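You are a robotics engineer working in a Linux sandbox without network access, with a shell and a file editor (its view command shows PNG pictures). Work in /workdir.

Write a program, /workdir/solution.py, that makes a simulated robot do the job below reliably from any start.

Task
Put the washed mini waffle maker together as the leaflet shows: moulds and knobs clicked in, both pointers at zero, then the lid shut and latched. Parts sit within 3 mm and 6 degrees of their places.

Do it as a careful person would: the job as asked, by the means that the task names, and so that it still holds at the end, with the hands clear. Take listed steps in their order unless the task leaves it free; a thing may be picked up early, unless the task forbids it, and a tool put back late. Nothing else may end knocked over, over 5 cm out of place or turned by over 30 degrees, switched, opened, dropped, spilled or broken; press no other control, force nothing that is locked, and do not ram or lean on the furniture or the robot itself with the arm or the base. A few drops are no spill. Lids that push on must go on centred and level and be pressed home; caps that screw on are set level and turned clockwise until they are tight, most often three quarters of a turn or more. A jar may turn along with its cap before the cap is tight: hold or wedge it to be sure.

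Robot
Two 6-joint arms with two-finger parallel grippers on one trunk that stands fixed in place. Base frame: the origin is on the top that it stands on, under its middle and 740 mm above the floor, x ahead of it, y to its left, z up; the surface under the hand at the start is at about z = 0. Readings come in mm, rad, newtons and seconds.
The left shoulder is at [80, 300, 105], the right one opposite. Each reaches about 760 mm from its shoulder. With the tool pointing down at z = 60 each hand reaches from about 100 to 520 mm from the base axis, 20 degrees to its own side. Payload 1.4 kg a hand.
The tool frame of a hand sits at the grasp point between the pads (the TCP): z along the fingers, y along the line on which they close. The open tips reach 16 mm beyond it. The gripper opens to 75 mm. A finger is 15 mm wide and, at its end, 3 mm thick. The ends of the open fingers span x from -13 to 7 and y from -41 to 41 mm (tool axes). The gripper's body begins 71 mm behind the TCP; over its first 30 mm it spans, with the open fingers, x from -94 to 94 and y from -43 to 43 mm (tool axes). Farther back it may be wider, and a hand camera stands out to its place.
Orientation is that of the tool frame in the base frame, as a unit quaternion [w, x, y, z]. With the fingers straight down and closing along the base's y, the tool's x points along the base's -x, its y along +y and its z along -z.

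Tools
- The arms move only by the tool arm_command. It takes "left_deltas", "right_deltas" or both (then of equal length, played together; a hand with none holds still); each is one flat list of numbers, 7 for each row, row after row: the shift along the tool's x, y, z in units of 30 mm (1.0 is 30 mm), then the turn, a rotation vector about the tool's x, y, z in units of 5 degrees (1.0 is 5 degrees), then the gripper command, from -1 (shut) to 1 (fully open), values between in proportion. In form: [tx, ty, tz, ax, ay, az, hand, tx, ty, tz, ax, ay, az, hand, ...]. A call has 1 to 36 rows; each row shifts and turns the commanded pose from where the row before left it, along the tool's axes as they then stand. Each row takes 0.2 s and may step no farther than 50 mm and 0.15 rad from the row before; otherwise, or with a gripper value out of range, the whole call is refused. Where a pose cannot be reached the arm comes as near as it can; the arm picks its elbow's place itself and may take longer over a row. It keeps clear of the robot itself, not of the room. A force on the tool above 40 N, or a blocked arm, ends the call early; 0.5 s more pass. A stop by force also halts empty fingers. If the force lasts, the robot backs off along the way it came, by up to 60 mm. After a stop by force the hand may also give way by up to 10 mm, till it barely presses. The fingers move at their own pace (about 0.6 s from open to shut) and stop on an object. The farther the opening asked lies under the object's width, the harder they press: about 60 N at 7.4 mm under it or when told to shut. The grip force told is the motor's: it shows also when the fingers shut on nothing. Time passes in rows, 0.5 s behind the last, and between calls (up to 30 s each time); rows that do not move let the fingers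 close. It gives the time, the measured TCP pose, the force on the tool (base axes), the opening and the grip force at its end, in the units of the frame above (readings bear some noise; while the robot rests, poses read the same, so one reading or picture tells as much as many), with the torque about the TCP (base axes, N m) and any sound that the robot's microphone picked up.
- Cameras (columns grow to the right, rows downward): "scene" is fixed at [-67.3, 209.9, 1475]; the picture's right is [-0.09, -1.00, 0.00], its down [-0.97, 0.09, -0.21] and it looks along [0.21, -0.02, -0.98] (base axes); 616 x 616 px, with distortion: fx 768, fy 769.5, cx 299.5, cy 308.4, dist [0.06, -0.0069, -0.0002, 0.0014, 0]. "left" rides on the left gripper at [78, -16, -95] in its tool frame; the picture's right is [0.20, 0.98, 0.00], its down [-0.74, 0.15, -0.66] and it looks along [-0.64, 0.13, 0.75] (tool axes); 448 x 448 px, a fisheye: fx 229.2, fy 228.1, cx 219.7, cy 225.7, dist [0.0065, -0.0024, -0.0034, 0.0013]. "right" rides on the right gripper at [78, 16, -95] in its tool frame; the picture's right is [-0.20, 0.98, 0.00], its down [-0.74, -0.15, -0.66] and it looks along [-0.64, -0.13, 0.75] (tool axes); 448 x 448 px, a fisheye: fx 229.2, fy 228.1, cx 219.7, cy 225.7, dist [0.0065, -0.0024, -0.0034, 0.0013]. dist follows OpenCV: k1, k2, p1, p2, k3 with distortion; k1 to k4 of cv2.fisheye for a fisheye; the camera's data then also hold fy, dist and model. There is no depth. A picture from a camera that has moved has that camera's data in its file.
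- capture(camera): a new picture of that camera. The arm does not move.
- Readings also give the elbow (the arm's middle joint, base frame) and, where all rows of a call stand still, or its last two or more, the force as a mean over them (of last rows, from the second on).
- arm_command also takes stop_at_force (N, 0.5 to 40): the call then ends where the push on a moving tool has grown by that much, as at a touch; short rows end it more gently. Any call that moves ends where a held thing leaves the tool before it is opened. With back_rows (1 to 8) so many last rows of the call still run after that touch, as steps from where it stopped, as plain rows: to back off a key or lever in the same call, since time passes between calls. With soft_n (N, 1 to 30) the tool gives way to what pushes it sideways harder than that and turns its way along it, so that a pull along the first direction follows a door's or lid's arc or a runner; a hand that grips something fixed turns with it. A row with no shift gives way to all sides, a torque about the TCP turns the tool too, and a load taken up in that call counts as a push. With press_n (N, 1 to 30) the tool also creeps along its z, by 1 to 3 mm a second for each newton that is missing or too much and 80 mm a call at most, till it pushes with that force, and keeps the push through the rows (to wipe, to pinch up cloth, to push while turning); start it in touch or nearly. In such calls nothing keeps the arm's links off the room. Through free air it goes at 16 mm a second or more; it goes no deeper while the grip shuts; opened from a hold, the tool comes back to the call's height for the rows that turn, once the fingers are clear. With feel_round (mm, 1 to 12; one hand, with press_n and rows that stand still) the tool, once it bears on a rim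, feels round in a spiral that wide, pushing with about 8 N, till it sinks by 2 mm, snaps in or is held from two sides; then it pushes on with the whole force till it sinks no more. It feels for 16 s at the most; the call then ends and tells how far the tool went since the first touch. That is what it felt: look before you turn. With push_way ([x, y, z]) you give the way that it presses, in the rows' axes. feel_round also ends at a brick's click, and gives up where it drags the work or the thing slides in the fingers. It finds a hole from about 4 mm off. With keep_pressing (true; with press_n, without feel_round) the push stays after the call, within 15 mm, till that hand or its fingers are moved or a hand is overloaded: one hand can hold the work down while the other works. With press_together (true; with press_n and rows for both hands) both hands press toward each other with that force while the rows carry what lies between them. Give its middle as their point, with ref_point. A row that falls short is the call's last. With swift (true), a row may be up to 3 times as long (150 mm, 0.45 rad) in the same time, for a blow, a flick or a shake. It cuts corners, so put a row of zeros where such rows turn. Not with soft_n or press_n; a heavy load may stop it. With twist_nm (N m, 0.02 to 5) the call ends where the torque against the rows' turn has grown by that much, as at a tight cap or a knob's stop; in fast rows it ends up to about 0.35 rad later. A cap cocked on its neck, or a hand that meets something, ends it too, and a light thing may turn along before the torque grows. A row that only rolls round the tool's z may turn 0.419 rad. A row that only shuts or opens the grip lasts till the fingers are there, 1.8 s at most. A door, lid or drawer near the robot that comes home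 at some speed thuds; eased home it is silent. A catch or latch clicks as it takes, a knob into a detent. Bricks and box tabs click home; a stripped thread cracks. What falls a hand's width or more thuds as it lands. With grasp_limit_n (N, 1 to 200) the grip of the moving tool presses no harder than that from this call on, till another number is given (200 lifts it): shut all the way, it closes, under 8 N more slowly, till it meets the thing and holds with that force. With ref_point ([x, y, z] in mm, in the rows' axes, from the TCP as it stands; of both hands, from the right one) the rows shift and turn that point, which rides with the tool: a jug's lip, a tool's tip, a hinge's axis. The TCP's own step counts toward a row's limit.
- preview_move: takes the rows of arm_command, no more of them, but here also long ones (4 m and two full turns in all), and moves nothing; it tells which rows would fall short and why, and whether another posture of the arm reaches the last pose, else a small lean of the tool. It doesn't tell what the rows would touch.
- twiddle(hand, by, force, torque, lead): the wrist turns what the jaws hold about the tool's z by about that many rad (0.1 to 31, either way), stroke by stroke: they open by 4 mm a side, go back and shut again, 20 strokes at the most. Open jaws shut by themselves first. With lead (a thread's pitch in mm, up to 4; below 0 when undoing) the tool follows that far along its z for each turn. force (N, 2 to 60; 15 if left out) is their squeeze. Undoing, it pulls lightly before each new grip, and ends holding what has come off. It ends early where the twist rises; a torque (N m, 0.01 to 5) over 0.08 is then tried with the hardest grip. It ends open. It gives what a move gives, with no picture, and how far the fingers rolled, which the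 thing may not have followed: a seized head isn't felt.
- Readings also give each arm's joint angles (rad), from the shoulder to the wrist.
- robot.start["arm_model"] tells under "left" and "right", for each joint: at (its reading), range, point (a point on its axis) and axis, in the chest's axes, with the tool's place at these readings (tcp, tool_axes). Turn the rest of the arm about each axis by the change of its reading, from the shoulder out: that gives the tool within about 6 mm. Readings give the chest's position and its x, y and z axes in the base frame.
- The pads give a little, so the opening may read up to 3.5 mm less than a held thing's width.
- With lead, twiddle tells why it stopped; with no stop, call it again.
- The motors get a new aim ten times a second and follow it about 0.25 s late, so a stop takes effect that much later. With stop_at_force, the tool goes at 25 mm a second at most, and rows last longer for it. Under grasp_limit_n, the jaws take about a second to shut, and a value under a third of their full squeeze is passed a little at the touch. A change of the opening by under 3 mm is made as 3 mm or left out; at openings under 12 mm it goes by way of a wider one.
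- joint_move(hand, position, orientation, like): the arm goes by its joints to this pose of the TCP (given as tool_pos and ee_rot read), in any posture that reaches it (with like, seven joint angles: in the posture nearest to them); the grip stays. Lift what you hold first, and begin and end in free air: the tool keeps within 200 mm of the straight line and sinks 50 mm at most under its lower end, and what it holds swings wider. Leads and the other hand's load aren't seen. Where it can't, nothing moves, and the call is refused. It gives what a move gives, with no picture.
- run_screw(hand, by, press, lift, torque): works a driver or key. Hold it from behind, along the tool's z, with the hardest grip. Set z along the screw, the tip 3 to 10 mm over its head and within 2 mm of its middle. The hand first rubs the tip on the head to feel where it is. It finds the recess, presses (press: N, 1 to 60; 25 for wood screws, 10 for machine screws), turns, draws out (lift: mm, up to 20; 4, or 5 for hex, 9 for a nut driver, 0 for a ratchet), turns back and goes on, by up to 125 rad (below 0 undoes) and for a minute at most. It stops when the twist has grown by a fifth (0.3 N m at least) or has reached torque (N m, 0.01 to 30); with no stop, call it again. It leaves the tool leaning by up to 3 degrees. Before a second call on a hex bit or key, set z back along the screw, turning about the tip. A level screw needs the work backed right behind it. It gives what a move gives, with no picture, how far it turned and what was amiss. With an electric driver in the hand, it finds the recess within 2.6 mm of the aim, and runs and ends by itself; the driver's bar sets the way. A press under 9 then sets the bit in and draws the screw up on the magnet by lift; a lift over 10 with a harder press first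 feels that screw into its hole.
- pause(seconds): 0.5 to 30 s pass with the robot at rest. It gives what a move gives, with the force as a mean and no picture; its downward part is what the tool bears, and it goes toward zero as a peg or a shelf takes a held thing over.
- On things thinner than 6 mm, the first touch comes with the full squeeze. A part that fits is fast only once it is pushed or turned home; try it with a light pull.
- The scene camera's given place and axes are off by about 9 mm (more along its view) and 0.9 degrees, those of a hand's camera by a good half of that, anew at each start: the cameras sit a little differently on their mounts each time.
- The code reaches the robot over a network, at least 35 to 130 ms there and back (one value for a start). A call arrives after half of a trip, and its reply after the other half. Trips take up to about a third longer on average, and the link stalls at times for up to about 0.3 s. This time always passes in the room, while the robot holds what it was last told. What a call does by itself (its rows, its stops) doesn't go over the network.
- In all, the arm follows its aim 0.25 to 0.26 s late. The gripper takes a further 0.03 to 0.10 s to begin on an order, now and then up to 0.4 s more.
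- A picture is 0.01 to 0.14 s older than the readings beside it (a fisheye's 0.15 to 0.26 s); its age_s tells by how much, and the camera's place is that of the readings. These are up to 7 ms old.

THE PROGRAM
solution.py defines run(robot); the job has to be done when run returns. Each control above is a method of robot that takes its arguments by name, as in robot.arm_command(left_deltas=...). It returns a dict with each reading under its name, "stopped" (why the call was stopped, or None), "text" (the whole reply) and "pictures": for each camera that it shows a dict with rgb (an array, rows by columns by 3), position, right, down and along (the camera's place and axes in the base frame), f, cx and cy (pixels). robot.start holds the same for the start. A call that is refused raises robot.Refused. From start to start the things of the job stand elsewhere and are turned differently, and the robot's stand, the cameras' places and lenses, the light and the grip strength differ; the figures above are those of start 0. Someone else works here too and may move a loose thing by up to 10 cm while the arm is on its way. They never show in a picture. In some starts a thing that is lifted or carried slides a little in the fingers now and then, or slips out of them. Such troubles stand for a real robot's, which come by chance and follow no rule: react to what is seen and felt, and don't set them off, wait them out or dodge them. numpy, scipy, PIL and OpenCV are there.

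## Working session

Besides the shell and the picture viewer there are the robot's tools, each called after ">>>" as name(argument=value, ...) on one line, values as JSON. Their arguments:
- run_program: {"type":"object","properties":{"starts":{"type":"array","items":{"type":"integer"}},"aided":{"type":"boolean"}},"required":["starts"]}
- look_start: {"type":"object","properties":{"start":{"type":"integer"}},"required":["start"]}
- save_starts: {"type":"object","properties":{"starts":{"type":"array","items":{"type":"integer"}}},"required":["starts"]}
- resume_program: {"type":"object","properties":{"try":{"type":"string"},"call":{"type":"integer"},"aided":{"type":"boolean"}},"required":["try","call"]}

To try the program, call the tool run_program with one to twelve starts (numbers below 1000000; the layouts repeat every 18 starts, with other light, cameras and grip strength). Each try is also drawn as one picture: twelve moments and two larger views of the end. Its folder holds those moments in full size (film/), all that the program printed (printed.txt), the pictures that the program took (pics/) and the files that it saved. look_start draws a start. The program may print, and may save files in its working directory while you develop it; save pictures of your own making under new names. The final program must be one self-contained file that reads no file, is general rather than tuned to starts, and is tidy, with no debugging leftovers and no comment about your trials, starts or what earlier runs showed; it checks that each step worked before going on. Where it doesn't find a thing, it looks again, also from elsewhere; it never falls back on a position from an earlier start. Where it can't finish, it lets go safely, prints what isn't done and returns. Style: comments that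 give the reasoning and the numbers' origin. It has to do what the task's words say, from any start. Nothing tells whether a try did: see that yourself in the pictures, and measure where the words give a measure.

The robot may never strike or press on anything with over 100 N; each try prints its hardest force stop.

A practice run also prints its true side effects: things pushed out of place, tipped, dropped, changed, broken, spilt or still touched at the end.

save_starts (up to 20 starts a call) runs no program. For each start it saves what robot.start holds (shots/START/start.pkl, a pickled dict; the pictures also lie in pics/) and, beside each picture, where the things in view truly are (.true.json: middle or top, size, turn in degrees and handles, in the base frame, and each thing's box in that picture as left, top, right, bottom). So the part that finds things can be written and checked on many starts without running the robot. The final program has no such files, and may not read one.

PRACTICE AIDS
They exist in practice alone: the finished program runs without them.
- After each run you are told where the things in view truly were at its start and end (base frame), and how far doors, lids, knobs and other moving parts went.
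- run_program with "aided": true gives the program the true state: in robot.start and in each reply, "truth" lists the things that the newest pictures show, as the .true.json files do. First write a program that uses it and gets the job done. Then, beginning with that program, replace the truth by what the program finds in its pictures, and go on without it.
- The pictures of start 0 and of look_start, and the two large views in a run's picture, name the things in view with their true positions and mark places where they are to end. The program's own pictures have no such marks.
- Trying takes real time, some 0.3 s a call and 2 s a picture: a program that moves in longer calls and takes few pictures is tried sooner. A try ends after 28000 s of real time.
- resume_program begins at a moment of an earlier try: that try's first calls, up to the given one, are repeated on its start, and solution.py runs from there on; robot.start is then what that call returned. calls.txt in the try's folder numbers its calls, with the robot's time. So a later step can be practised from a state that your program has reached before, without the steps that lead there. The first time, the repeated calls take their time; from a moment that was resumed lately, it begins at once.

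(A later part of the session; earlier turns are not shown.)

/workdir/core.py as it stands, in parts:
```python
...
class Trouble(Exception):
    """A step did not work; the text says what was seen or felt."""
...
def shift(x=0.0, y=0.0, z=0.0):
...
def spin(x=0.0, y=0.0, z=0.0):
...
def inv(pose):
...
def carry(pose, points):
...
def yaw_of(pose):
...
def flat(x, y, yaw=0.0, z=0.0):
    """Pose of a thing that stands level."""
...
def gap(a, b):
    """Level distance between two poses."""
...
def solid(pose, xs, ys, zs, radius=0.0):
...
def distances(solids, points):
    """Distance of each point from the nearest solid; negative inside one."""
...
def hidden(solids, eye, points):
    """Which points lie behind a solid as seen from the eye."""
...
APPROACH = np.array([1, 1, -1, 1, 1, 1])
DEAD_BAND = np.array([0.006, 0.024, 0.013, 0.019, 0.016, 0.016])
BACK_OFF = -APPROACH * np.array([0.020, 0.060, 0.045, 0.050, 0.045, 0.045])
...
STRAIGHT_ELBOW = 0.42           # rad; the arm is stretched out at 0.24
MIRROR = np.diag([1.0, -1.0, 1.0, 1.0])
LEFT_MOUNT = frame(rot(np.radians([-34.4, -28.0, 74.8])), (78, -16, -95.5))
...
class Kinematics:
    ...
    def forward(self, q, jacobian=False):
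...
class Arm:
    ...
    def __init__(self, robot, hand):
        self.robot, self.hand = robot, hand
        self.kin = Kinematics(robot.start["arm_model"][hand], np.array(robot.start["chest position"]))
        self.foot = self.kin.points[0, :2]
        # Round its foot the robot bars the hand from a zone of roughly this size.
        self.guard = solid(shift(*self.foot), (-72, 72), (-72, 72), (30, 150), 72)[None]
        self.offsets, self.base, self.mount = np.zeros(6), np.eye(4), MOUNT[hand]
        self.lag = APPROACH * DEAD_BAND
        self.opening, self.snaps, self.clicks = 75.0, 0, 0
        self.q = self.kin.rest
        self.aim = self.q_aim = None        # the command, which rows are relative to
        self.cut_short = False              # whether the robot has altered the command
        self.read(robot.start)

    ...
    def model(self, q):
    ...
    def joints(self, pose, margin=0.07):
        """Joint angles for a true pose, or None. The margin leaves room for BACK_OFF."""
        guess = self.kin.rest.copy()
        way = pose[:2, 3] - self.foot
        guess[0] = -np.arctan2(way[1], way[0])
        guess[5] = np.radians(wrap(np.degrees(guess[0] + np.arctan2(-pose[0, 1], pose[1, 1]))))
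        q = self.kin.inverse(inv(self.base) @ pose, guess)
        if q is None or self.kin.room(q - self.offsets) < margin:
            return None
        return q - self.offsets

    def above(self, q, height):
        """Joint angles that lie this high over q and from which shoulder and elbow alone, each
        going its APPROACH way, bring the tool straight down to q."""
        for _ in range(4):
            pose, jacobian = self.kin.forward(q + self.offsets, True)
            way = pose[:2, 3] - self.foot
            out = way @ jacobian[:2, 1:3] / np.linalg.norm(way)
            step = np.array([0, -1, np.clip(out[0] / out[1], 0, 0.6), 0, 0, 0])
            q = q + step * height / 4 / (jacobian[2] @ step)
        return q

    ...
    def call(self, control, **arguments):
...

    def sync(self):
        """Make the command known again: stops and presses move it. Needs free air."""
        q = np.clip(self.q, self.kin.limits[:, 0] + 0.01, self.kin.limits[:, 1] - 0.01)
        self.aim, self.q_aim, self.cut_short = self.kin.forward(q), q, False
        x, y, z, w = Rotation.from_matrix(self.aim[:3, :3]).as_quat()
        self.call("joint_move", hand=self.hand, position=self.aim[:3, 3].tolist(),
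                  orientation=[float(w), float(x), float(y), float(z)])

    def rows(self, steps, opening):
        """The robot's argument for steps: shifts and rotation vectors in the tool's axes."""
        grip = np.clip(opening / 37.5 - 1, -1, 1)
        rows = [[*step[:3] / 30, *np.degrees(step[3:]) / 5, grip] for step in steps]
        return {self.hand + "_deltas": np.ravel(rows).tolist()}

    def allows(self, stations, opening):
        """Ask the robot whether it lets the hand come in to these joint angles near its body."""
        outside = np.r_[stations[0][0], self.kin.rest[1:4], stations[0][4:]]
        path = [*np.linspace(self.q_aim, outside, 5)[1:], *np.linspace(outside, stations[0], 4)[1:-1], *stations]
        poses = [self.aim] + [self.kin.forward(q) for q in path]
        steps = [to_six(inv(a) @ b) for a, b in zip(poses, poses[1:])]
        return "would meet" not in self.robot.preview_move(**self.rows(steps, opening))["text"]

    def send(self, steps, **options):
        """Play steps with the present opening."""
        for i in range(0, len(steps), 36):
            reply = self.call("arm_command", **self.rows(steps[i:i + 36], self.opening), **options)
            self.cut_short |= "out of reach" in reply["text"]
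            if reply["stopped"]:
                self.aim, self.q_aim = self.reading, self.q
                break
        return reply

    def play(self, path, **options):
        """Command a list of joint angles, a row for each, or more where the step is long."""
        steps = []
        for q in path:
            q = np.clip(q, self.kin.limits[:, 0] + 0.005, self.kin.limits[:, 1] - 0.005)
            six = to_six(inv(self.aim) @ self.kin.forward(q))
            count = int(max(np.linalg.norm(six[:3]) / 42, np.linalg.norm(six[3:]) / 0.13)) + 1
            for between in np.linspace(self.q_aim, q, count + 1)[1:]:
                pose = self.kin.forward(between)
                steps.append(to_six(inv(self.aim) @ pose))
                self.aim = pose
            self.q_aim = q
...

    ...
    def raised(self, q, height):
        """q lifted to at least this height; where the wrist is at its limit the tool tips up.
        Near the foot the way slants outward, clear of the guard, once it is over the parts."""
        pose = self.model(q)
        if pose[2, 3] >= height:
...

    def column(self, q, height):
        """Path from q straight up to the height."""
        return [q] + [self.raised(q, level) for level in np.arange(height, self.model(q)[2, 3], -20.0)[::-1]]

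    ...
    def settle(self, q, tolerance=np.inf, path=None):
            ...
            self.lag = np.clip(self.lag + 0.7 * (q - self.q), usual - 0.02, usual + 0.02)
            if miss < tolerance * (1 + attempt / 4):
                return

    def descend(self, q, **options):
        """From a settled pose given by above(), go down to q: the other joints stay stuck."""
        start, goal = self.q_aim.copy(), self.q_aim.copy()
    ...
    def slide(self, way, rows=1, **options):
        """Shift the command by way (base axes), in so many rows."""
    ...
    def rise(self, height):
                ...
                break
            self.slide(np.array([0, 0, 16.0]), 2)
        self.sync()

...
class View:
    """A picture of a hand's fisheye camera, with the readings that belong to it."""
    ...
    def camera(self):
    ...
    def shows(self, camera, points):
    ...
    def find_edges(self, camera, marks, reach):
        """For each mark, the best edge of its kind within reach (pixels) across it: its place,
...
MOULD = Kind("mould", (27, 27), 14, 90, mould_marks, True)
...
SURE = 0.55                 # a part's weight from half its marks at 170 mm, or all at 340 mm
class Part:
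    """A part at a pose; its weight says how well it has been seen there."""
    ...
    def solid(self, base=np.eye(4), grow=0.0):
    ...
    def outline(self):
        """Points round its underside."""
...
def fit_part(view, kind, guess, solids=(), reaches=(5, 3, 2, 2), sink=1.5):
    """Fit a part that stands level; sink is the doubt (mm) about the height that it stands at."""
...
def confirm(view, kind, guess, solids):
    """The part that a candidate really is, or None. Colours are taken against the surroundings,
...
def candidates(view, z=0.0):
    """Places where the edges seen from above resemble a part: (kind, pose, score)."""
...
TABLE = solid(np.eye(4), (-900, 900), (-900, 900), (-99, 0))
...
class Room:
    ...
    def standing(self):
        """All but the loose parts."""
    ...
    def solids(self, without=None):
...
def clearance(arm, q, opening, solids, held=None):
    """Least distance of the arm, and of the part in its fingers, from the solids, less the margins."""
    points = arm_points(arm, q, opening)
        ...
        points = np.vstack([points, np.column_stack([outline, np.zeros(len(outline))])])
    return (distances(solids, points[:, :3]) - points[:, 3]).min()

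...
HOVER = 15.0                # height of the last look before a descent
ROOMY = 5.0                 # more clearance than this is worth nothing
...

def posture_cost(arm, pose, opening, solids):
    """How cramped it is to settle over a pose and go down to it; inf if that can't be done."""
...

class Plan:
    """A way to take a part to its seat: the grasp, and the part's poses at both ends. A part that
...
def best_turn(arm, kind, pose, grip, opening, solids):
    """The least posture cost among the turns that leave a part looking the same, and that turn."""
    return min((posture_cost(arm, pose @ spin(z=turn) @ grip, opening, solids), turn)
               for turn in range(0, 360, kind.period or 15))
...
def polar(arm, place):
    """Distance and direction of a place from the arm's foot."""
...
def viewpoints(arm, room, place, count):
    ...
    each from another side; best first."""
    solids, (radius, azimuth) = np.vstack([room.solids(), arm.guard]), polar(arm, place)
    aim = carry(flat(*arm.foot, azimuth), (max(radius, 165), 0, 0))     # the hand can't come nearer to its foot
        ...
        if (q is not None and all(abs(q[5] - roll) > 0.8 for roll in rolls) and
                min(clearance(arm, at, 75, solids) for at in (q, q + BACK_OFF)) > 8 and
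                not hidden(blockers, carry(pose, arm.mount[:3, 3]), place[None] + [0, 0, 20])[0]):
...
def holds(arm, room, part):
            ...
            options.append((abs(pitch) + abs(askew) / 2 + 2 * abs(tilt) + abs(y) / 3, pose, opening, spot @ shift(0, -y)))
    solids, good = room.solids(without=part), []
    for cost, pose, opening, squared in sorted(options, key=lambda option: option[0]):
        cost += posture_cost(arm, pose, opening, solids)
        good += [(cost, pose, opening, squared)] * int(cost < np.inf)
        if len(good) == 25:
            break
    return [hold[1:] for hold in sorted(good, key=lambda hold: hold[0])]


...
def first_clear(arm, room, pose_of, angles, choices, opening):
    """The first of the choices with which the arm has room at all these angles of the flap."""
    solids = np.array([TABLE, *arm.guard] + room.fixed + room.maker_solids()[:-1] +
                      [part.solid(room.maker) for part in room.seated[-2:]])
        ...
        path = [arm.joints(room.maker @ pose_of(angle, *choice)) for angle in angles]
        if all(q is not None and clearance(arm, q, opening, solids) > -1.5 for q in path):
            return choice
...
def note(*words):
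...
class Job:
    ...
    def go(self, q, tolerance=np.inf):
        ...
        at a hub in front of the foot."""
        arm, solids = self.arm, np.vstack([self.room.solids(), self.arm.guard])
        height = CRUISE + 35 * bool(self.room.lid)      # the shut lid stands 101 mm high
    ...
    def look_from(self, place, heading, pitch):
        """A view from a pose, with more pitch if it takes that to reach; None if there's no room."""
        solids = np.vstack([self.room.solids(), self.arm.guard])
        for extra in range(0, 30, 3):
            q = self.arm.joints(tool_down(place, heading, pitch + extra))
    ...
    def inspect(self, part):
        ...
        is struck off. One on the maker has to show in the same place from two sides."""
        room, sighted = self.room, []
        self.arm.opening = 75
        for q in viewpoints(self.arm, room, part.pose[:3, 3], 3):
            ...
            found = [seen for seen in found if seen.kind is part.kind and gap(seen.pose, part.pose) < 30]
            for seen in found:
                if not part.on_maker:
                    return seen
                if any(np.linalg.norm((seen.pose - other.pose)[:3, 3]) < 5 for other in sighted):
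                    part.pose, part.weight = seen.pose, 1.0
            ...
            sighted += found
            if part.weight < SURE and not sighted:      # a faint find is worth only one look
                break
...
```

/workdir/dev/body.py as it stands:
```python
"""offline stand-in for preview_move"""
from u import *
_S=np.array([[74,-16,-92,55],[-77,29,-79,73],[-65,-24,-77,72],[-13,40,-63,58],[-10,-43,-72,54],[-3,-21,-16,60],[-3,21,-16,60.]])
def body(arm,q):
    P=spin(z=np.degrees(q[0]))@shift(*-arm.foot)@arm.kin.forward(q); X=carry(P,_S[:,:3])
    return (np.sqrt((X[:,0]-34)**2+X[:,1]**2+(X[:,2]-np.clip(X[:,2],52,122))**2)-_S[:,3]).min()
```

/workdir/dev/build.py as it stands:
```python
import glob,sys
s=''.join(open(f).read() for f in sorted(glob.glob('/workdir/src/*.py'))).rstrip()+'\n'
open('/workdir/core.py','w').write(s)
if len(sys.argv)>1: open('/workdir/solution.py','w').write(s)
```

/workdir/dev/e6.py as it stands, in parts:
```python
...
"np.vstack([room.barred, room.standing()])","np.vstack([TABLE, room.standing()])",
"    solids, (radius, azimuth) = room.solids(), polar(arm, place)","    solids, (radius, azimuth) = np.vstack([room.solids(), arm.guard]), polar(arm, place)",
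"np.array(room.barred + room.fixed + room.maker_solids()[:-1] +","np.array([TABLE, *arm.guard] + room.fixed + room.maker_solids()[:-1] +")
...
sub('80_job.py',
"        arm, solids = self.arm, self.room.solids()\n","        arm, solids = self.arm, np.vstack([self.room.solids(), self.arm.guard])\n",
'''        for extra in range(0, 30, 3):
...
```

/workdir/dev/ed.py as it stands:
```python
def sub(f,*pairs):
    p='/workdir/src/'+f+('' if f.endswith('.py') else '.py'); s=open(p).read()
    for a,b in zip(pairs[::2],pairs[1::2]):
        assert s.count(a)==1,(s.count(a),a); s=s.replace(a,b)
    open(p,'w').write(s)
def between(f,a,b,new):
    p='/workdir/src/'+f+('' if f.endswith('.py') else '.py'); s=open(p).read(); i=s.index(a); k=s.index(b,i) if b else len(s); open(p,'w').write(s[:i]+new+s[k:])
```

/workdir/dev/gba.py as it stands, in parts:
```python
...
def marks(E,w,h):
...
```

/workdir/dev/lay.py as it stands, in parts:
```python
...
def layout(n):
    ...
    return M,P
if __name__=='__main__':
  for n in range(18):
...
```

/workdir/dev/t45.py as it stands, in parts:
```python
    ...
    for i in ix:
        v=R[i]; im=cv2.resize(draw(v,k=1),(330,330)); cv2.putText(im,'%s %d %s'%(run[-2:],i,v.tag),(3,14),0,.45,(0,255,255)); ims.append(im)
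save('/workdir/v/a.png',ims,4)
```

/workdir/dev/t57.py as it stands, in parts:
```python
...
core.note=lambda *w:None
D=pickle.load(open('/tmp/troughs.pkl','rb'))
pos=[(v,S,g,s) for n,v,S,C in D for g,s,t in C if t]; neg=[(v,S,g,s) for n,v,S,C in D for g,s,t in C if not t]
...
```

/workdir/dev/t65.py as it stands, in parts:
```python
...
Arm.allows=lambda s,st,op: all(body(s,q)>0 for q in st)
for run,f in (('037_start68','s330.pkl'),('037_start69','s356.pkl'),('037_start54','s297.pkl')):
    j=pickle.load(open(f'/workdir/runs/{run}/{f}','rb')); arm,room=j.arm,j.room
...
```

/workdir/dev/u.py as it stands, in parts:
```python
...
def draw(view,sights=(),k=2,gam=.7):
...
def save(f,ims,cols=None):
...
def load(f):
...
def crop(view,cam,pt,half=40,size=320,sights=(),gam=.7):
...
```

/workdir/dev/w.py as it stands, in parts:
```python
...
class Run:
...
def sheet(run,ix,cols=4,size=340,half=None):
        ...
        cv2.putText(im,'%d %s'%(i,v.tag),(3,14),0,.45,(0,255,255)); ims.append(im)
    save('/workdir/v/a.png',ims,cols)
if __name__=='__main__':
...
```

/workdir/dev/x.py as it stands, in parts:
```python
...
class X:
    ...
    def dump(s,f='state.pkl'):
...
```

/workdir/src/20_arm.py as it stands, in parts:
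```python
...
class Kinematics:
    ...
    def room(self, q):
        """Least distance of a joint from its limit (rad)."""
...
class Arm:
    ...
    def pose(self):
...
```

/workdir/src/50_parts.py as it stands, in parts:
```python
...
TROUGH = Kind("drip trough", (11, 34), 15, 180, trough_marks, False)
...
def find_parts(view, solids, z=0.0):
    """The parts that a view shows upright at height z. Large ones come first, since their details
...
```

```bash
cd /workdir/dev; cat > t66.py <<'E'
from w import *
for run,a in (('037_start68',66),('037_start69',83),('037_start54',67)):
    R=Run(run); print(run,[(i,R.L[i][0][:9]) for i in range(a,len(R)) if R.L[i][0][:4] not in('look',)])
ims=[]
for run,i in (('037_start68',66),('037_start69',83),('037_start69',102),('037_start54',67)):
    v=Run(run)[i]; im=cv2.resize(draw(v,k=1),(448,448)); cv2.putText(im,'%s %d %s'%(run[-2:],i,v.tag),(3,14),0,.45,(0,255,255)); ims.append(im)
    print(run,i,[(p.kind.name[:4],*p.pose[:2,3].round().astype(int).tolist(),round(float(p.weight),1)) for p in find_parts(v,v.job.room.standing())],[(*p.pose[:2,3].round().astype(int).tolist(),round(float(p.weight),1)) for p in v.job.room.loose if p.kind is TROUGH])
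save('/workdir/v/a.png',ims,4)
E
python t66.py; sed -n '1,62p;84,212p' ../src/50_parts.py
```

```text
037_start68 [(66, 'inspect<c'), (82, 'inspect<c')]
037_start69 [(83, 'inspect<c'), (84, 'inspect<c'), (100, 'inspect<c'), (101, 'refit<com'), (102, 'inspect<c')]
037_start54 [(67, 'inspect<c'), (68, 'inspect<c'), (69, 'inspect<c'), (70, 'inspect<c'), (71, 'inspect<c')]
037_start68 66 [('heat', 234, 170, 1.3), ('time', 289, 132, 0.6), ('corn', 230, 396, 0.7), ('corn', 210, 310, 1.6)] [(270, 245, 0.8)]
037_start69 83 [('time', 268, 144, 0.8), ('corn', 178, 308, 1.9), ('corn', 192, 383, 1.0)] [(568, 3, 0.2), (275, 245, 1.2)]
037_start69 102 [('time', 267, 143, 1.2), ('corn', 339, 119, 0.8)] [(238, 47, 1.0)]
037_start54 67 [] [(357, -339, 0.2), (572, -12, 0.4), (140, 268, 4.2), (483, 479, 0.0)]

# --------------------------------------------------------------------------- the parts
# A part's frame: origin in the middle of its underside, z up. A trough is long in y, and a knob's
# pointer lies along x, so that each part is in place when it has its seat's frame.

MOULD_FOOT = np.vstack([rectangle(26.8, 26.8, 0, 1, BRIGHTER, 6.5, 6)] +
                       [moved(spin(z=turn) @ shift(20.3, 20.3), circle(6.5, 0, 1, BRIGHTER, 8)[:2])
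                        for turn in range(0, 360, 90)])
MOULD_TOP = moved(shift(z=14), MOULD_FOOT)
MOULD_HOLLOW = circle(24.8, 14, 1, BRIGHTER, 36)
MOULD_STUDS = np.vstack([moved(shift(x, y), rectangle(2.2, 2.2, 11.9, 1, DARKER, 0.5))
                         for x in (-18, -6, 6, 18) for y in (-18, -6, 6, 18) if abs(x) + abs(y) < 30])
TROUGH_MOUTH, TROUGH_FOOT = rectangle(9.85, 32.95, 15, 1, BRIGHTER, 3, 4), rectangle(10.7, 33.7, 0, 1, BRIGHTER, 4, 4)
CUP_MOUTH = circle(11.75, 16, 1, BRIGHTER, 24)
KNOB_TOP, KNOB_FOOT = circle(13.15, 17.1, 1, EITHER, 24), circle(13.5, 0, 1, EITHER, 24)
KNOB_POINTER = np.vstack([edge((1.5, 1.45 * s, 18.2), (12, 1.45 * s, 18.2), (0, s, 0), BRIGHTER, 2.5)
                          for s in (1, -1)])


def mould_marks(eye):
    """A mould is darker than what is round it, and its hollow is darker than its top. From afar the
    studs' tops show only against their near sides."""
    top, wall = MOULD_TOP.copy(), facing(MOULD_TOP, eye)
    top[wall > 0, 9] = EITHER
    studs = (facing(MOULD_STUDS, eye) > 0.25) | (np.linalg.norm(eye) < 210)
    return np.vstack([top[(wall < 0) | (wall > 0.2)], MOULD_FOOT[wall > 0.05], MOULD_HOLLOW, MOULD_STUDS[studs]])


def trough_marks(eye):
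    """A trough's walls are dull, but its steel floor may mirror the lamp behind the near rim."""
    mouth = TROUGH_MOUTH.copy()
    mouth[facing(mouth, eye) > 0.1, 9] = EITHER
    return np.vstack([mouth, TROUGH_FOOT[facing(TROUGH_FOOT, eye) > 0.25]])


def knob_marks(eye):
    return np.vstack([KNOB_TOP, KNOB_FOOT[facing(KNOB_FOOT, eye) > 0.2], KNOB_POINTER])


class Kind:
    """A kind of part: half its size in plan, its height, the turn after which it looks the same
    (0 if round), its marks as seen from an eye, and whether it clicks into its seat."""

    def __init__(self, name, half, height, period, marks, clicks):
        self.name, self.half, self.height, self.period = name, np.array(half), height, period
        self.marks, self.clicks = marks, clicks
        self.round = period in (0, 360)
        self.rounding = half[0] if self.round else 3.0
        # The others are of steel 1.1 mm thick, whose rim may mirror something dark and so widen the mouth.
        self.rims = (0.0,) if clicks else (0.0, 1.1)


MOULD = Kind("mould", (27, 27), 14, 90, mould_marks, True)
TROUGH = Kind("drip trough", (11, 34), 15, 180, trough_marks, False)
CUP = Kind("corner cup", (13, 13), 16, 0, lambda eye: CUP_MOUTH, False)
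HEAT = Kind("heat knob", (13.5, 13.5), 18, 360, knob_marks, True)
TIMER = Kind("timer knob", (13.5, 13.5), 18, 360, knob_marks, True)


SURE = 0.55                 # a part's weight from half its marks at 170 mm, or all at 340 mm


def part_sight(view, camera, kind, pose, solids=(), rim=0.0):
    local = inv(pose) @ camera
    marks = kind.marks(local[:3, 3]).copy()
    marks[:, :3] += rim * marks[:, 6:9] * (marks[:, 2:3] > 5)
    return view, camera, marks[view.shows(local, marks[:, :3]) & ~hidden(solids, camera[:3, 3], carry(pose, marks[:, :3]))]


def fit_part(view, kind, guess, solids=(), reaches=(5, 3, 2, 2), sink=1.5):
    """Fit a part that stands level; sink is the doubt (mm) about the height that it stands at."""
    camera = view.camera
    spread = (8, 8, sink, 0.3, 0.3, 10 if kind.period else 0.1)
    return max((Fit(lambda pose: [part_sight(view, camera, kind, pose, solids, rim)], guess, spread, reaches)
                for rim in kind.rims), key=lambda fit: fit.count)


def colours(view, camera, pose, points):
    return view.sample(view.rgb, view.project(camera, carry(pose, points))[None], cv2.INTER_LINEAR)[0].astype(float)


def pointer_of(view, camera, pose):
    """Direction of the darkest ray on a knob's top, how much darker it is than the rest of the
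    top, and how uneven that rest is (both as logarithms)."""
    angles = np.radians(np.arange(0, 360, 5))
    rays = np.array([[r * np.cos(a), r * np.sin(a), 18] for a in angles for r in (4, 6, 8, 10)])
    light = np.log(colours(view, camera, pose, rays).max(1) + 10).reshape(len(angles), -1)
    best = light.mean(1).argmin()
    rest = np.abs(wrap(np.degrees(angles - angles[best]))) > 40
    return np.degrees(angles[best]), np.median(np.median(light[rest], 0) - light[best]), light[rest].std()


def confirm(view, kind, guess, solids):
    """The part that a candidate really is, or None. Colours are taken against the surroundings,
    so that the light and the camera's cast drop out."""
    camera, (x, y), grid = view.camera, kind.half, np.linspace(-0.6, 0.6, 5)
    inner = np.log(colours(view, camera, guess, [[a * x, b * y, kind.height] for a in grid for b in grid]) + 5)
    outer = np.log(colours(view, camera, guess, rectangle(x + 7, y + 7, kind.height / 2, 1, 0, 4, 5)[:, :3]) + 5)
    tint = np.median(inner, 0) - np.percentile(outer, 70, axis=0)
    warmth, on_table = tint[0] - tint[2], guess[2, 3] < 10
    if kind is TIMER:
        turn, dark, uneven = pointer_of(view, camera, guess)
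        if dark < 0.2 or uneven > 0.15:
            return None
        kind, guess = HEAT if warmth > 0.5 else TIMER, guess @ spin(z=turn)
    elif abs(warmth) > 0.3 or (kind is MOULD and on_table and tint.mean() > -0.5):
        return None
    elif kind is CUP and inner.mean(1).std() < 0.15:        # bright steel always shows a glint
        return None
    fit = fit_part(view, kind, guess, solids, sink=3)
    whole = len(kind.marks(carry(inv(fit.pose), camera[:3, 3])))
    if fit.share < {MOULD: 0.55, TROUGH: 0.6}.get(kind, 0.68) or fit.count < (0.4 if kind is CUP else 0.45) * whole:
        return None
    if kind is TROUGH:      # any two long edges look like its sides, so both ends have to show
        ends = fit.marks[fit.hits, 7]
        if min((ends > 0.5).sum(), (ends < -0.5).sum()) < 2:
            return None
    if kind.period == 360:
        turn, dark, uneven = pointer_of(view, camera, fit.pose)
        if abs(wrap(turn)) > 12 or dark < 0.3 or uneven > 0.08:
            return None
    distance = np.linalg.norm(fit.pose[:3, 3] - camera[:3, 3])
    return Part(kind, flat(*fit.pose[:2, 3], yaw_of(fit.pose), fit.pose[2, 3]), (fit.count / whole * 250 / distance) ** 2)


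def find_parts(view, solids, z=0.0):
    """The parts that a view shows upright at height z. Large ones come first, since their details
    resemble small ones."""
    eye, parts, taken = view.camera[:3, 3], [], []
    order = [MOULD, TIMER, TROUGH, CUP]
    for kind, guess, _ in sorted(candidates(view, z), key=lambda found: (order.index(found[0]), -found[2])):
        top = carry(guess, [[0, 0, kind.height]])
        if hidden(np.array(taken), eye, top)[0] or hidden(solids, eye, Part(kind, guess).outline() + [0, 0, 15]).mean() > 0.6:
            continue
        part = confirm(view, kind, guess, solids)
        if part:
            parts.append(part)
            taken.append(part.solid(grow=8))
    return parts


def candidates(view, z=0.0):
    """Places where the edges seen from above resemble a part: (kind, pose, score)."""
    camera, step, fields = view.camera, 1.5, []
    for level in (z, z + 15):       # the parts' feet and their tops
        points, pixels = plan_view(view, camera, camera[:2, 3], 1.7 * (camera[2, 3] - z - 15), level, step)
        gx, gy = np.gradient(cv2.GaussianBlur(view.sample(np.log(view.gray + 10), pixels, cv2.INTER_LINEAR), (0, 0), 0.7))
        # Every clear edge counts alike, however strong: shadows and glints change contrast a lot.
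        fields.append(np.array([gx, gy]) * view.shows(camera, points) / (np.hypot(gx, gy) + 0.025))
    feet, tops = fields
    toward = (camera[:2, 3] - points[..., :2]).astype(np.float32)

    def match(images, marks, values):
        """Mean over the marks of the images times the marks' values, for each place in the plan."""
        cells = np.round(marks[:, :2] / step).astype(int)
        reach, score = np.abs(cells).max(), 0
        for image, weights in zip(images, values):
            pattern = np.zeros((2 * reach + 1,) * 2, np.float32)
            np.add.at(pattern, tuple(cells.T + reach), weights / len(marks))
            score = score + cv2.filter2D(image, -1, pattern)
        return score

    def dark_top(marks):
        return match(tops, marks, marks[:, 6:8].T)

    def any_top(marks):
        """With the edges' angles doubled, it is all one which side is brighter."""
        def doubled(x, y):
            return np.array([x * x - y * y, 2 * x * y]) / (np.hypot(x, y) + 1e-6)
        return match(doubled(*tops), marks, doubled(*marks[:, 6:8].T))

    def silhouette(marks):
        """The outline of a dull box is its foot on the near sides and its top on the far ones."""
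        score = 0
        for normal in np.unique(marks[:, 6:8], axis=0).astype(np.float32):
            side, field = marks[marks[:, 6:8] @ normal > 0.9], np.where(toward @ normal > 0, feet, tops)
            score = score + match([field[0] * normal[0] + field[1] * normal[1]], side, [len(side) / len(marks)])
        return score

    shapes = [(MOULD, 10, np.vstack([rectangle(27, 27, 0, 1, 0, 5, 1.5), circle(24.2, 0, 1, 0, 100)]), dark_top, 0.3),
              (TROUGH, 6, rectangle(10.5, 33.5, 0, 1, 0, 2, 1.5), silhouette, 0.6),
              (CUP, 1, circle(12.1, 0, 1, 0, 100), dark_top, 0.45), (TIMER, 360, circle(13.3, 0, 1, 0, 100), any_top, 0.3)]
    found = []
    for kind, turn, outline, score, least in shapes:
        yaws = range(0, max(kind.period, 1), turn)
        scores = [score(moved(spin(z=yaw), outline)) for yaw in yaws]
        best, which = np.max(scores, 0), np.argmax(scores, 0)
        for i, j in np.argwhere((best > least) & (best == cv2.dilate(best, np.ones((13, 13))))):
            found.append((kind, flat(*points[i, j, :2], yaws[which[i, j]], z), best[i, j]))
    return found
```

View /workdir/v/a.png

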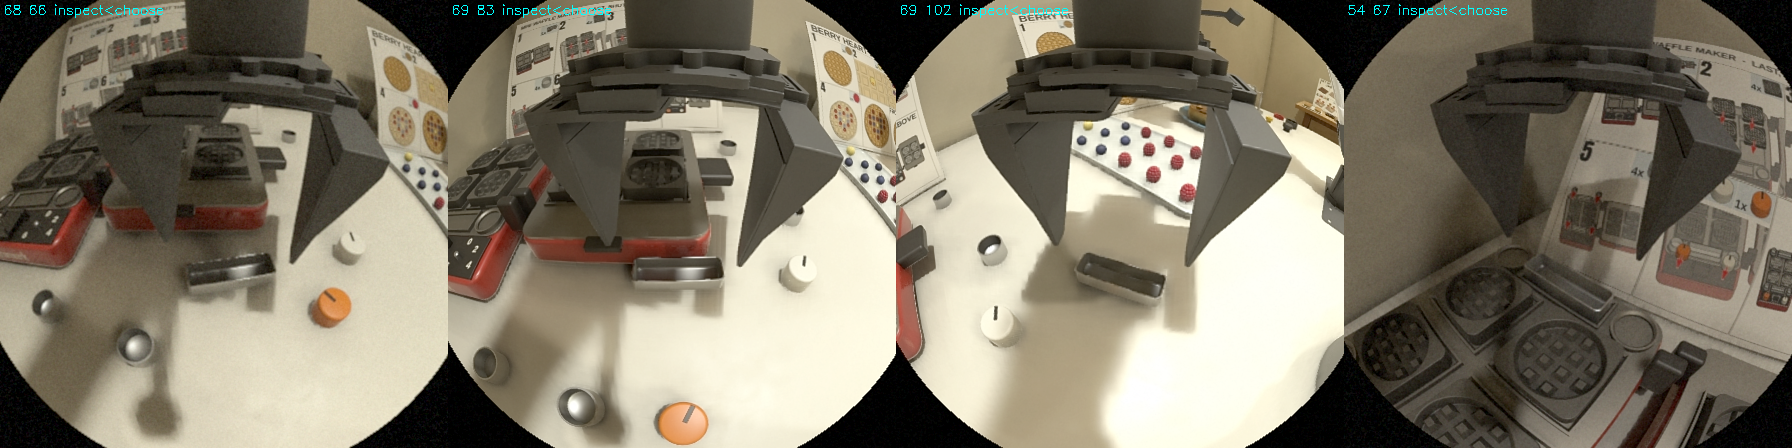

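```bash
cd /workdir/dev; cat > t67.py <<'E'
"""build a set of views with loose troughs / cups / knobs in sight"""
from w import *
from lay import layout
import multiprocessing as mp
core.note=lambda *a:None
def work(run):
    R=Run(run); n=int(run.split('start')[1])%18; out=[]
    last=[i for i in range(len(R)) if R.L[i][0].startswith('inspect')][0]
    room=R[last].job.room; M,P=layout(n)
    S=[p for p in room.loose if p.weight>1.5]
    d=np.median([min(((s.pose-p.pose)[:2,3] for p in P),key=np.linalg.norm) for s in S],axis=0)
    taken=None
    for i in range(len(R)):
        v=R[i]; j=v.job
        if i<=last: v=View(R[last].job.arm,R.L[i][1]) if False else v
        if i<last: continue
        if j.held is not None or len(j.room.seated)>9 or R.L[i][0].startswith('refit'): continue
        B=j.room.standing(); T=[]
        for p in P:
            if p.kind is not TROUGH: continue
            m=[o for o in room.loose if o.kind is TROUGH and gap(o.pose,shift(*d)@p.pose)<15]
            pose=m[0].pose if m else shift(*d)@p.pose
            if len(j.room.seated)>=8 and not any(o.kind is TROUGH and gap(o.pose,pose)<15 for o in j.room.loose): continue
            rim=Part(TROUGH,pose).outline()+[0,0,8]
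            if v.shows(v.camera,rim).mean()>.95 and gap(pose,v.camera)<200 and not hidden(B,v.camera[:3,3],rim).any(): T.append(pose)
        out.append((run,i,T))
    return out
if __name__=='__main__':
    runs=[os.path.basename(f) for f in sorted(glob.glob('/workdir/runs/03[37]_start*'))]
    D=sum(mp.Pool(2).map(work,runs),[]); pickle.dump(D,open('troughs.pkl','wb')); print(len(D),sum(len(d[2]) for d in D))
E
python t67.py
cat > t68.py <<'E'
from w import *
import multiprocessing as mp, functools
core.note=lambda *a:None
@functools.lru_cache(2)
def RR(n): return Run(n)
def work(d):
    run,i,T=d; v=RR(run)[i]; B=v.job.room.standing(); F=[p for p in find_parts(v,B) if p.kind is TROUGH]; C=[c for c in candidates(v) if c[0] is TROUGH] if T else []
    res=[(run,i,t,any(gap(p.pose,t)<15 for p in F),any(gap(c[1],t)<10 for c in C)) for t in T]
    from lay import layout
    P=[p for p in layout(int(run.split('start')[1])%18)[1] if p.kind is TROUGH]
    return res,[(run,i,*p.pose[:2,3].round().tolist(),round(float(p.weight),1)) for p in F if all(gap(p.pose,o.pose)>35 for o in P)]
if __name__=='__main__':
    D=pickle.load(open('troughs.pkl','rb')); D=[d for k,d in enumerate(D) if d[2] or k%2==0]
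    O=mp.Pool(2).map(work,D,8); R=sum((o[0] for o in O),[]); FP=sum((o[1] for o in O),[])
    print('views',len(D),'troughs',len(R),'found',sum(r[3] for r in R),'cand',sum(r[4] for r in R),'false',len(FP),[f for f in FP if f[-1]>.5])
    miss=[r for r in R if not r[3]]; pickle.dump(R,open('trough_res.pkl','wb')); ims=[]
    for run,i,t,_,c in miss[::max(len(miss)//16,1)][:16]:
        v=RR(run)[i]; im=crop(v,v.camera,t[:3,3]+[0,0,8],60,220); cv2.putText(im,'%s %d %s'%(run[-2:],i,'c' if c else ''),(3,14),0,.45,(0,255,255)); ims.append(im)
    if ims: save('/workdir/v/a.png',ims,8)
E
time python t68.py
```

```text
477 71
views 266 troughs 71 found 50 cand 68 false 2 [('037_start60', 75, 303.0, 108.0, 0.7)]
real	3m42.788s
user	7m10.649s
sys	0m2.740s
```

View /workdir/v/a.png

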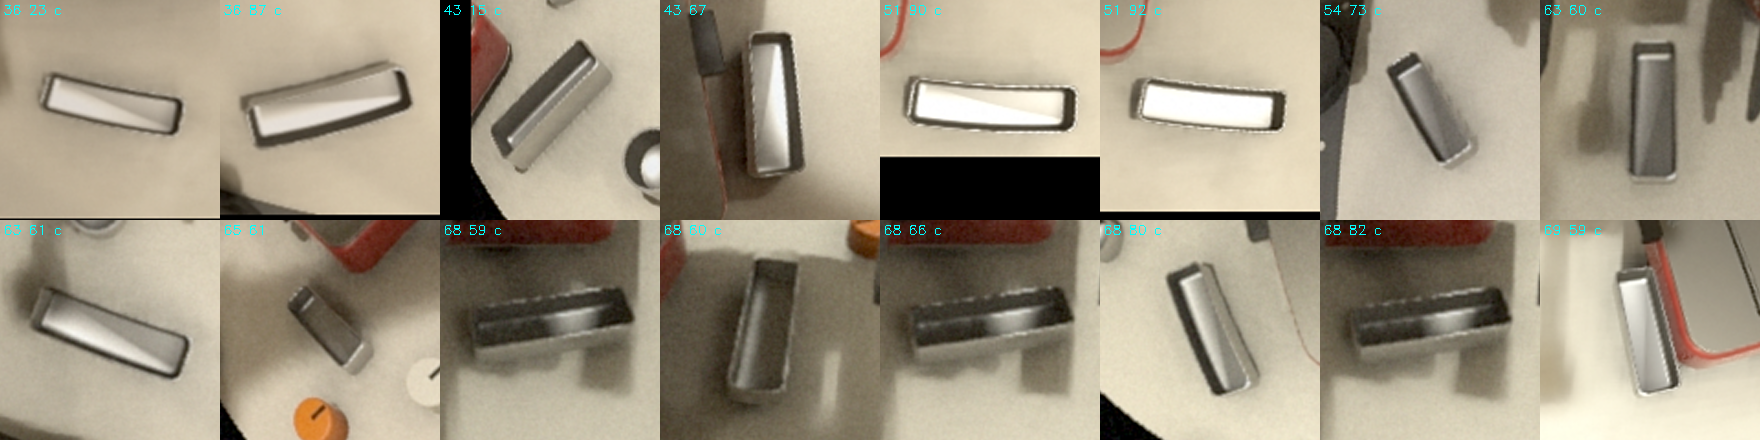

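```bash
cd /workdir/dev; grep -n "^class Fit" -A62 ../src/30_vision.py; cat > t69.py <<'E'
from w import *
import functools
core.note=lambda *a:None
@functools.lru_cache(2)
def RR(n): return Run(n)
R=pickle.load(open('trough_res.pkl','rb'))
for run,i,t,ok,c in R:
    if ok: continue
    v=RR(run)[i]; C=[c for c in candidates(v) if c[0] is TROUGH and gap(c[1],t)<10]; g=max(C,key=lambda c:c[2])[1] if C else t
    f=fit_part(v,TROUGH,g,v.job.room.standing(),sink=3); m=f.marks[:,2]>5; h=np.zeros(len(m),bool); h[f.hits]=True; e=f.marks[f.hits,7]
    print(run[-2:],i,len(C),'share %.2f n %d mouth %d/%d foot %d/%d ends %d %d'%(f.share,f.count,(h&m).sum(),m.sum(),(h&~m).sum(),(~m).sum(),(e>.5).sum(),(e<-.5).sum()),'ok' if confirm(v,TROUGH,g,v.job.room.standing()) else '',(f.pose-t)[:3,3].round())
E
python t69.py
```

```text
133:class Fit:
134-    """A thing's pose after fitting its marks to one or more views.
135-
136-    sights(pose) lists (view, camera, marks in the thing's own frame). The pose may leave the prior
137-    by about spread (mm and degrees, in the thing's axes). The search narrows by reaches.
138-    """
139-
140-    def __init__(self, sights, prior, spread, reaches, start=None, faint=0.04):
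141-        stiffness = 1 / np.r_[spread[:3], np.radians(spread[3:])] ** 2
142-        nudges = [from_six(six) for six in np.diag([0.1, 0.1, 0.1, 0.001, 0.001, 0.001])]
143-        self.pose = prior if start is None else start
144-        self.share, self.count, self.error = 0.0, 0, np.full(6, np.inf)
145-        for reach in reaches:
146-            rows, used = [], sights(self.pose)
147-            for view, camera, marks in used:
148-                if len(marks):
149-                    local = inv(self.pose) @ camera
150-                    found, across, contrast = view.find_edges(local, marks, reach)
151-                    misses = [((view.project(inv(nudge) @ local, marks[:, :3]) - found) * across).sum(1)
152-                              for nudge in [np.eye(4)] + nudges]
153-                    rows.append(np.column_stack([contrast] + misses))
154-            if not rows:
155-                return
156-            rows = np.vstack(rows)
157-            trust, miss = np.minimum(rows[:, 0] / faint, 1), rows[:, 1]
158-            slopes = (rows[:, 2:] - miss[:, None]) / [0.1, 0.1, 0.1, 0.001, 0.001, 0.001]
159-            off, step = to_six(inv(prior) @ self.pose), np.zeros(6)
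160-            for scale in reach * np.array([0.6, 0.4, 0.3, 0.2, 0.2, 0.2]):
161-                # Cauchy weights: marks that found the wrong edge soon count for nothing.
162-                weight = trust ** 2 / (1 + ((miss + slopes @ step) / scale) ** 2) / (2 * scale) ** 2
163-                normal = slopes.T @ (slopes * weight[:, None]) + np.diag(stiffness)
164-                step = -np.linalg.solve(normal, slopes.T @ (weight * miss) + stiffness * off)
165-            self.pose = self.pose @ from_six(step)
166-        self.marks = np.vstack([marks for _, _, marks in used])
167-        self.hits = (np.abs(miss + slopes @ step) < 0.7) & (trust > 0.5)
168-        self.share, self.count = self.hits.mean(), int(self.hits.sum())
169-        self.covariance = np.linalg.inv(normal)
170-        self.error = np.sqrt(np.diag(self.covariance))
171-
172-
173-def calibrate_mount(arm, views):
174-    """Where the camera sits on the hand, from the outline of the dark fingers at several openings."""
175-    mirror = np.eye(4) if arm.hand == "left" else MIRROR
176-    nominal = MOUNT[arm.hand]
177-    # The fitted thing is the hand, in a frame at the nominal camera, where the mount's errors arise.
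178-    sights = [(view, np.eye(4), moved(inv(nominal) @ mirror, np.vstack(
179-        [moved(shift(y=side * view.width / 2), edge(a, b, out, BRIGHTER, 6.0))
180-         for side, a, b, out, least in FINGER_EDGES if view.width >= least]))) for view in views]
181-    fit = Fit(lambda pose: sights, np.eye(4), (6, 6, 6, 0.5, 0.5, 0.5), (25, 15, 8, 4, 3, 2), faint=0.15)
182-    if fit.share < 0.5:
183-        raise Trouble("the %s camera does not make out its fingers" % arm.hand)
184-    arm.mount = nominal @ inv(fit.pose)
185-    for view in views:
186-        view._free = None
187-    return fit
188-
36 23 1 share 0.92 n 33 mouth 33/36 foot 0/0 ends 3 1  [ 2. -1.  0.]
36 87 1 share 0.86 n 31 mouth 31/36 foot 0/0 ends 3 0  [ 0. -0. -7.]
43 15 1 share 0.94 n 48 mouth 33/36 foot 15/15 ends 3 0  [ 4. -2. -1.]
43 67 0 share 0.92 n 33 mouth 33/36 foot 0/0 ends 2 3 ok [-2. -4. -4.]
51 90 1 share 0.92 n 33 mouth 33/36 foot 0/0 ends 3 0  [2. 2. 3.]
51 92 1 share 0.89 n 32 mouth 32/36 foot 0/0 ends 3 0  [1. 5. 2.]
54 73 1 share 0.74 n 29 mouth 26/36 foot 3/3 ends 0 3  [-2.  2. -4.]
63 60 1 share 0.89 n 32 mouth 32/36 foot 0/0 ends 3 0  [ 1. -1.  5.]
63 61 1 share 0.86 n 31 mouth 31/36 foot 0/0 ends 3 0  [-1. -1. -0.]
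65 61 0 share 0.67 n 26 mouth 23/36 foot 3/3 ends 3 6 ok [-1.  4. -1.]
68 59 1 share 0.59 n 30 mouth 26/36 foot 4/15 ends 2 0  [ 2.  6. -2.]
68 60 1 share 0.49 n 19 mouth 18/36 foot 1/3 ends 3 3  [-4. -4. -2.]
68 66 1 share 0.65 n 33 mouth 29/36 foot 4/15 ends 0 3  [1. 0. 0.]
68 80 1 share 0.82 n 42 mouth 27/36 foot 15/15 ends 0 3  [2. 1. 2.]
68 82 1 share 0.63 n 32 mouth 29/36 foot 3/15 ends 0 3  [ 2. -1. -2.]
69 59 1 share 0.89 n 32 mouth 32/36 foot 0/0 ends 1 3  [-6.  1.  6.]
69 60 1 share 0.46 n 17 mouth 8/22 foot 9/15 ends 1 1  [ 6. -1.  3.]
69 66 1 share 0.83 n 30 mouth 30/36 foot 0/0 ends 1 0  [-3.  4.  4.]
69 69 1 share 0.89 n 32 mouth 32/36 foot 0/0 ends 0 3  [-0. -1.  1.]
69 77 0 share 1.00 n 36 mouth 36/36 foot 0/0 ends 3 3 ok [ 0. -1.  0.]
69 83 1 share 0.67 n 34 mouth 27/36 foot 7/15 ends 1 1  [1. 3. 0.]
```

```bash
cd /workdir/dev; cat > e14.py <<'E'
from ed import *
sub('50_parts','''        ends = fit.marks[fit.hits, 7]
        if min((ends > 0.5).sum(), (ends < -0.5).sum()) < 2:
            return None
''','''        for side in (1, -1):
            end = fit.marks[side * fit.marks[:, 7] > 0.5]
            if not len(end) or (view.find_edges(inv(fit.pose) @ camera, end, 4)[2] > 0.04).sum() < 3:
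                return None
''','fit = fit_part(view, kind, guess, solids, sink=3)','fit = fit_part(view, kind, guess, solids, sink=1.5 if kind is TROUGH and on_table else 3)',
'if fit.share < {MOULD: 0.55, TROUGH: 0.6}.get(kind, 0.68)','if fit.share < {MOULD: 0.55, TROUGH: 0.55}.get(kind, 0.68)')
# near-foot zone
between('20_arm','    def allows(','    def send(','')
sub('20_arm','''        # Round its foot the robot bars the hand from a zone of roughly this size.
        self.guard = solid(shift(*self.foot), (-72, 72), (-72, 72), (30, 150), 72)[None]
''','','''MIRROR = np.diag''','''# The robot keeps these points of the hand (x, y, z) so far from the axis of the shoulder's housing,
# which stands 34 mm ahead of the foot's axis between z = 52 and 122 (measured with preview_move).
GUARDED = np.array([(74, -16, -92, 55), (-77, 29, -79, 73), (-65, -24, -77, 72), (-13, 40, -63, 58),
                    (-10, -43, -72, 54), (-3, -21, -16, 60), (-3, 21, -16, 60)], float)
MIRROR = np.diag''','''    def above(self, q, height):''','''    def leeway(self, q):
        """How far the hand is from the zone round the shoulder that the robot bars it from."""
        x, y, z = carry(spin(z=np.degrees(q[0])) @ shift(*-self.foot) @ self.kin.forward(q), GUARDED[:, :3]).T
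        return (np.linalg.norm([x - 34, y, z - np.clip(z, 52, 122)], axis=0) - GUARDED[:, 3]).min()

    def outward(self, pose):
        """The level direction from the foot to a pose, and how far the pose lies inside 170 mm from the foot."""
        way = np.r_[pose[:2, 3] - self.foot, 0]
        return way / np.linalg.norm(way), max(170 - np.linalg.norm(way), 0)

    def above(self, q, height):''','''        Near the foot the way slants outward, clear of the guard, once it is over the parts."""''',
'''        Near the foot the way slants outward, away from the shoulder, once it is over the parts."""''',
'''        way = pose[:2, 3] - self.foot
        out = np.clip(170 - np.linalg.norm(way), 0, max(height - pose[2, 3] - 20, 0))
        lifted = shift(*out * way / np.linalg.norm(way), height - pose[2, 3]) @ pose
''','''        way, inside = self.outward(pose)
        lifted = shift(*way[:2] * np.clip(2 * (height - max(pose[2, 3], 44)), 0, inside), height - pose[2, 3]) @ pose
''','''        return [q] + [self.raised(q, level) for level in np.arange(height, self.model(q)[2, 3], -20.0)[::-1]]''',
'''        return [q] + [self.raised(q, level) for level in np.arange(height, self.model(q)[2, 3], -15.0)[::-1]]''',
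'''            self.slide(np.array([0, 0, 16.0]), 2)
''','''            way, inside = self.outward(self.pose)
            self.slide(way * min(inside, 20) * (self.pose[2, 3] > 40) + [0, 0, 16], 2)
''','''            if miss < tolerance * (1 + attempt / 4):
                return
''','''            if miss < tolerance * (1 + attempt / 4):
                return
            if miss > 8:        # more than friction accounts for
                self.sync()
''')
between('20_arm','    def sync(self):','    def rows(','''    def sync(self):
        """Make the command known again: stops and presses move it. Needs free air.
        Close to its shoulder the robot refuses this, so the hand then draws outward first."""
        for _ in range(5):
            q = np.clip(self.q, self.kin.limits[:, 0] + 0.01, self.kin.limits[:, 1] - 0.01)
            self.aim, self.q_aim, self.cut_short = self.kin.forward(q), q, False
            x, y, z, w = Rotation.from_matrix(self.aim[:3, :3]).as_quat()
            try:
                return self.call("joint_move", hand=self.hand, position=self.aim[:3, 3].tolist(),
                                 orientation=[float(w), float(x), float(y), float(z)])
            except Trouble:
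                self.slide(self.outward(self.pose)[0] * 15 + [0, 0, 8], 2)
        raise Trouble("the robot finds no way for the %s arm" % self.hand)

''')
between('20_arm','    def rows(','    def play(','''    def send(self, steps, **options):
        """Play steps, each a shift and a rotation vector in the tool's axes, with the present opening."""
        grip = np.clip(self.opening / 37.5 - 1, -1, 1)
        rows = [[*step[:3] / 30, *np.degrees(step[3:]) / 5, grip] for step in steps]
        for i in range(0, len(rows), 36):
            reply = self.call("arm_command", **{self.hand + "_deltas": np.ravel(rows[i:i + 36]).tolist()}, **options)
            self.cut_short |= "out of reach" in reply["text"]
            if reply["stopped"]:
                self.aim, self.q_aim = self.reading, self.q
                break
        return reply

''')
sub('60_room','''    """Least distance of the arm, and of the part in its fingers, from the solids, less the margins."""''',
'''    """Least distance of the arm, and of the part in its fingers, from the solids and from its own
    shoulder, less the margins."""''','''    return (distances(solids, points[:, :3]) - points[:, 3]).min()''','''    return min((distances(solids, points[:, :3]) - points[:, 3]).min(), arm.leeway(q) - 3)''')
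between('70_plan','def posture_cost(','class Plan','''def posture_cost(arm, pose, opening, solids, leeway=0.0):
    """How cramped it is to settle over a pose and go down to it; inf if that can't be done, or only
    with less than this leeway at the shoulder."""
    q = arm.joints(pose, 0.1)
    least = -1 if q is None else clearance(arm, q, opening, solids)
    if least <= 0:
        return np.inf
    back = arm.above(q, HOVER) + BACK_OFF + APPROACH * DEAD_BAND
    least, near = min(least, clearance(arm, back, opening, solids) + 3), min(arm.leeway(q), arm.leeway(back))
    if least <= 0 or near < leeway:
        return np.inf
    return 4 * max(ROOMY - least, 0) + 4 * max(25 - near, 0) + 3 * abs(q[5]) + 40 * max(0.2 - arm.kin.room(q), 0)


''')
sub('70_plan','posture_cost(arm, pose @ spin(z=turn) @ grip, opening, solids), turn)','posture_cost(arm, pose @ spin(z=turn) @ grip, opening, solids, 12), turn)',
'solids, (radius, azimuth) = np.vstack([room.solids(), arm.guard]), polar(arm, place)','solids, (radius, azimuth) = room.solids(), polar(arm, place)',
'for at in (q, q + BACK_OFF)) > 8 and','for at in (q, q + BACK_OFF)) > 8 and arm.leeway(q) > 25 and',
'np.array([TABLE, *arm.guard] + room.fixed','np.array([TABLE] + room.fixed',
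'clearance(arm, q, opening, solids) > -1.5 for q in path','clearance(arm, q, opening, solids) > -1.5 and arm.leeway(q) > 20 for q in path',
'''    solids, good = room.solids(without=part), []
    for cost, pose, opening, squared in sorted(options, key=lambda option: option[0]):
        cost += posture_cost(arm, pose, opening, solids)
        good += [(cost, pose, opening, squared)] * int(cost < np.inf)
        if len(good) == 25:
            break
    return [hold[1:] for hold in sorted(good, key=lambda hold: hold[0])]
''','''    solids, good = room.solids(without=part), []
    for cost, pose, opening, squared in sorted(options, key=lambda option: option[0]):
        if len(good) > 25 and cost > good[0][0]:
            break
        cost += posture_cost(arm, pose, opening, solids)
        good = sorted(good + [(cost, pose, opening, squared)] * int(cost < np.inf), key=lambda hold: hold[0])
    return [hold[1:] for hold in good[:25]]
''')
sub('80_job','arm, solids = self.arm, np.vstack([self.room.solids(), self.arm.guard])','arm, solids = self.arm, self.room.solids()',
'        solids = np.vstack([self.room.solids(), self.arm.guard])\n','        solids = self.room.solids()\n',
'''        sighted = []''' if False else '''            for seen in found:
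                if not part.on_maker:
                    return seen
''','''            if not found and sure:      # steel may mirror its surroundings so that it takes a hint to see it
                fit = fit_part(view, part.kind, part.pose, room.standing())
                note("  hint", part.kind.name, fit.share, fit.count, gap(fit.pose, part.pose))
                if fit.share > 0.55 and fit.count > 14:
                    part.pose, part.weight = flat(*fit.pose[:2, 3], yaw_of(fit.pose), fit.pose[2, 3]), 1.0
                    return part
            for seen in found:
                if not part.on_maker:
                    return seen
''','''        room, sighted = self.room, []
''','''        room, sighted, sure = self.room, [], part.weight > SURE and not part.on_maker
''','''            if part.weight < SURE and not sighted:      # a faint''','''            if not sure and not sighted:      # a faint''')
E
python e14.py; python build.py; grep -n guard ../core.py; sed -i '/^def _al\|^Arm.allows/d' t43.py; python t61.py | sed 's/moul r[56][0-9][0-9] [^;]*; //g; s/ ([0-9]* [0-9]s)//g'; time python t68.py
```

```text
0: drip r97 LIFT lean 31 16/-3; 
1: drip r125 LIFT lean 0 21/33; drip r147 c60 10/24; moul r419 DRAG lean 0 253/247; 
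2: drip r110 LIFT lean 31 17/-14; corn r146 c7 27/41; moul r420 DRAG lean 0 254/248; 
3: drip r118 LIFT lean 30 14/25; corn r167 c6 31/43; corn r334 DRAG lean 0 196/202; 
4: corn r158 c5 25/39; 
5: drip r116 LIFT lean 12 19/27; corn r168 c5 25/39; corn r400 DRAG lean 6 248/240; 
6: drip r87 LIFT lean 31 5/-29; corn r168 c5 40/54; corn r141 c10 21/36; 
7: corn r144 c7 25/39; 
8: drip r115 c68 28/11; corn r166 c5 42/56; 
9: drip r98 LIFT lean 18 6/10; corn r155 c4 22/35; heat r155 c18 31/41; 
10: drip r110 LIFT lean 24 20/41; heat r153 c5 24/38; 
11: corn r141 c11 24/38; corn r115 c55 11/23; corn r333 DRAG lean 0 193/201; 
12: drip r100 LIFT lean 24 14/16; corn r166 c6 29/43; corn r162 c6 29/43; moul r156 c19 22/34; 
13: drip r128 c14 24/31; corn r143 c8 22/37; 
14: drip r137 c18 26/36; corn r142 c9 22/35; moul r143 c14 22/36; 
15: corn r144 c8 26/40; moul r356 DRAG lean 0 187/195; heat r107 LIFT lean 30 14/18; 
16: drip r163 c6 31/44; heat r136 c11 20/38; 
17: corn r150 c6 24/38; 
views 266 troughs 71 found 61 cand 68 false 9 [('037_start60', 75, 302.0, 108.0, 0.7), ('037_start69', 102, 242.0, 50.0, 0.6)]
real	3m32.625s
user	6m50.463s
sys	0m2.702s
```

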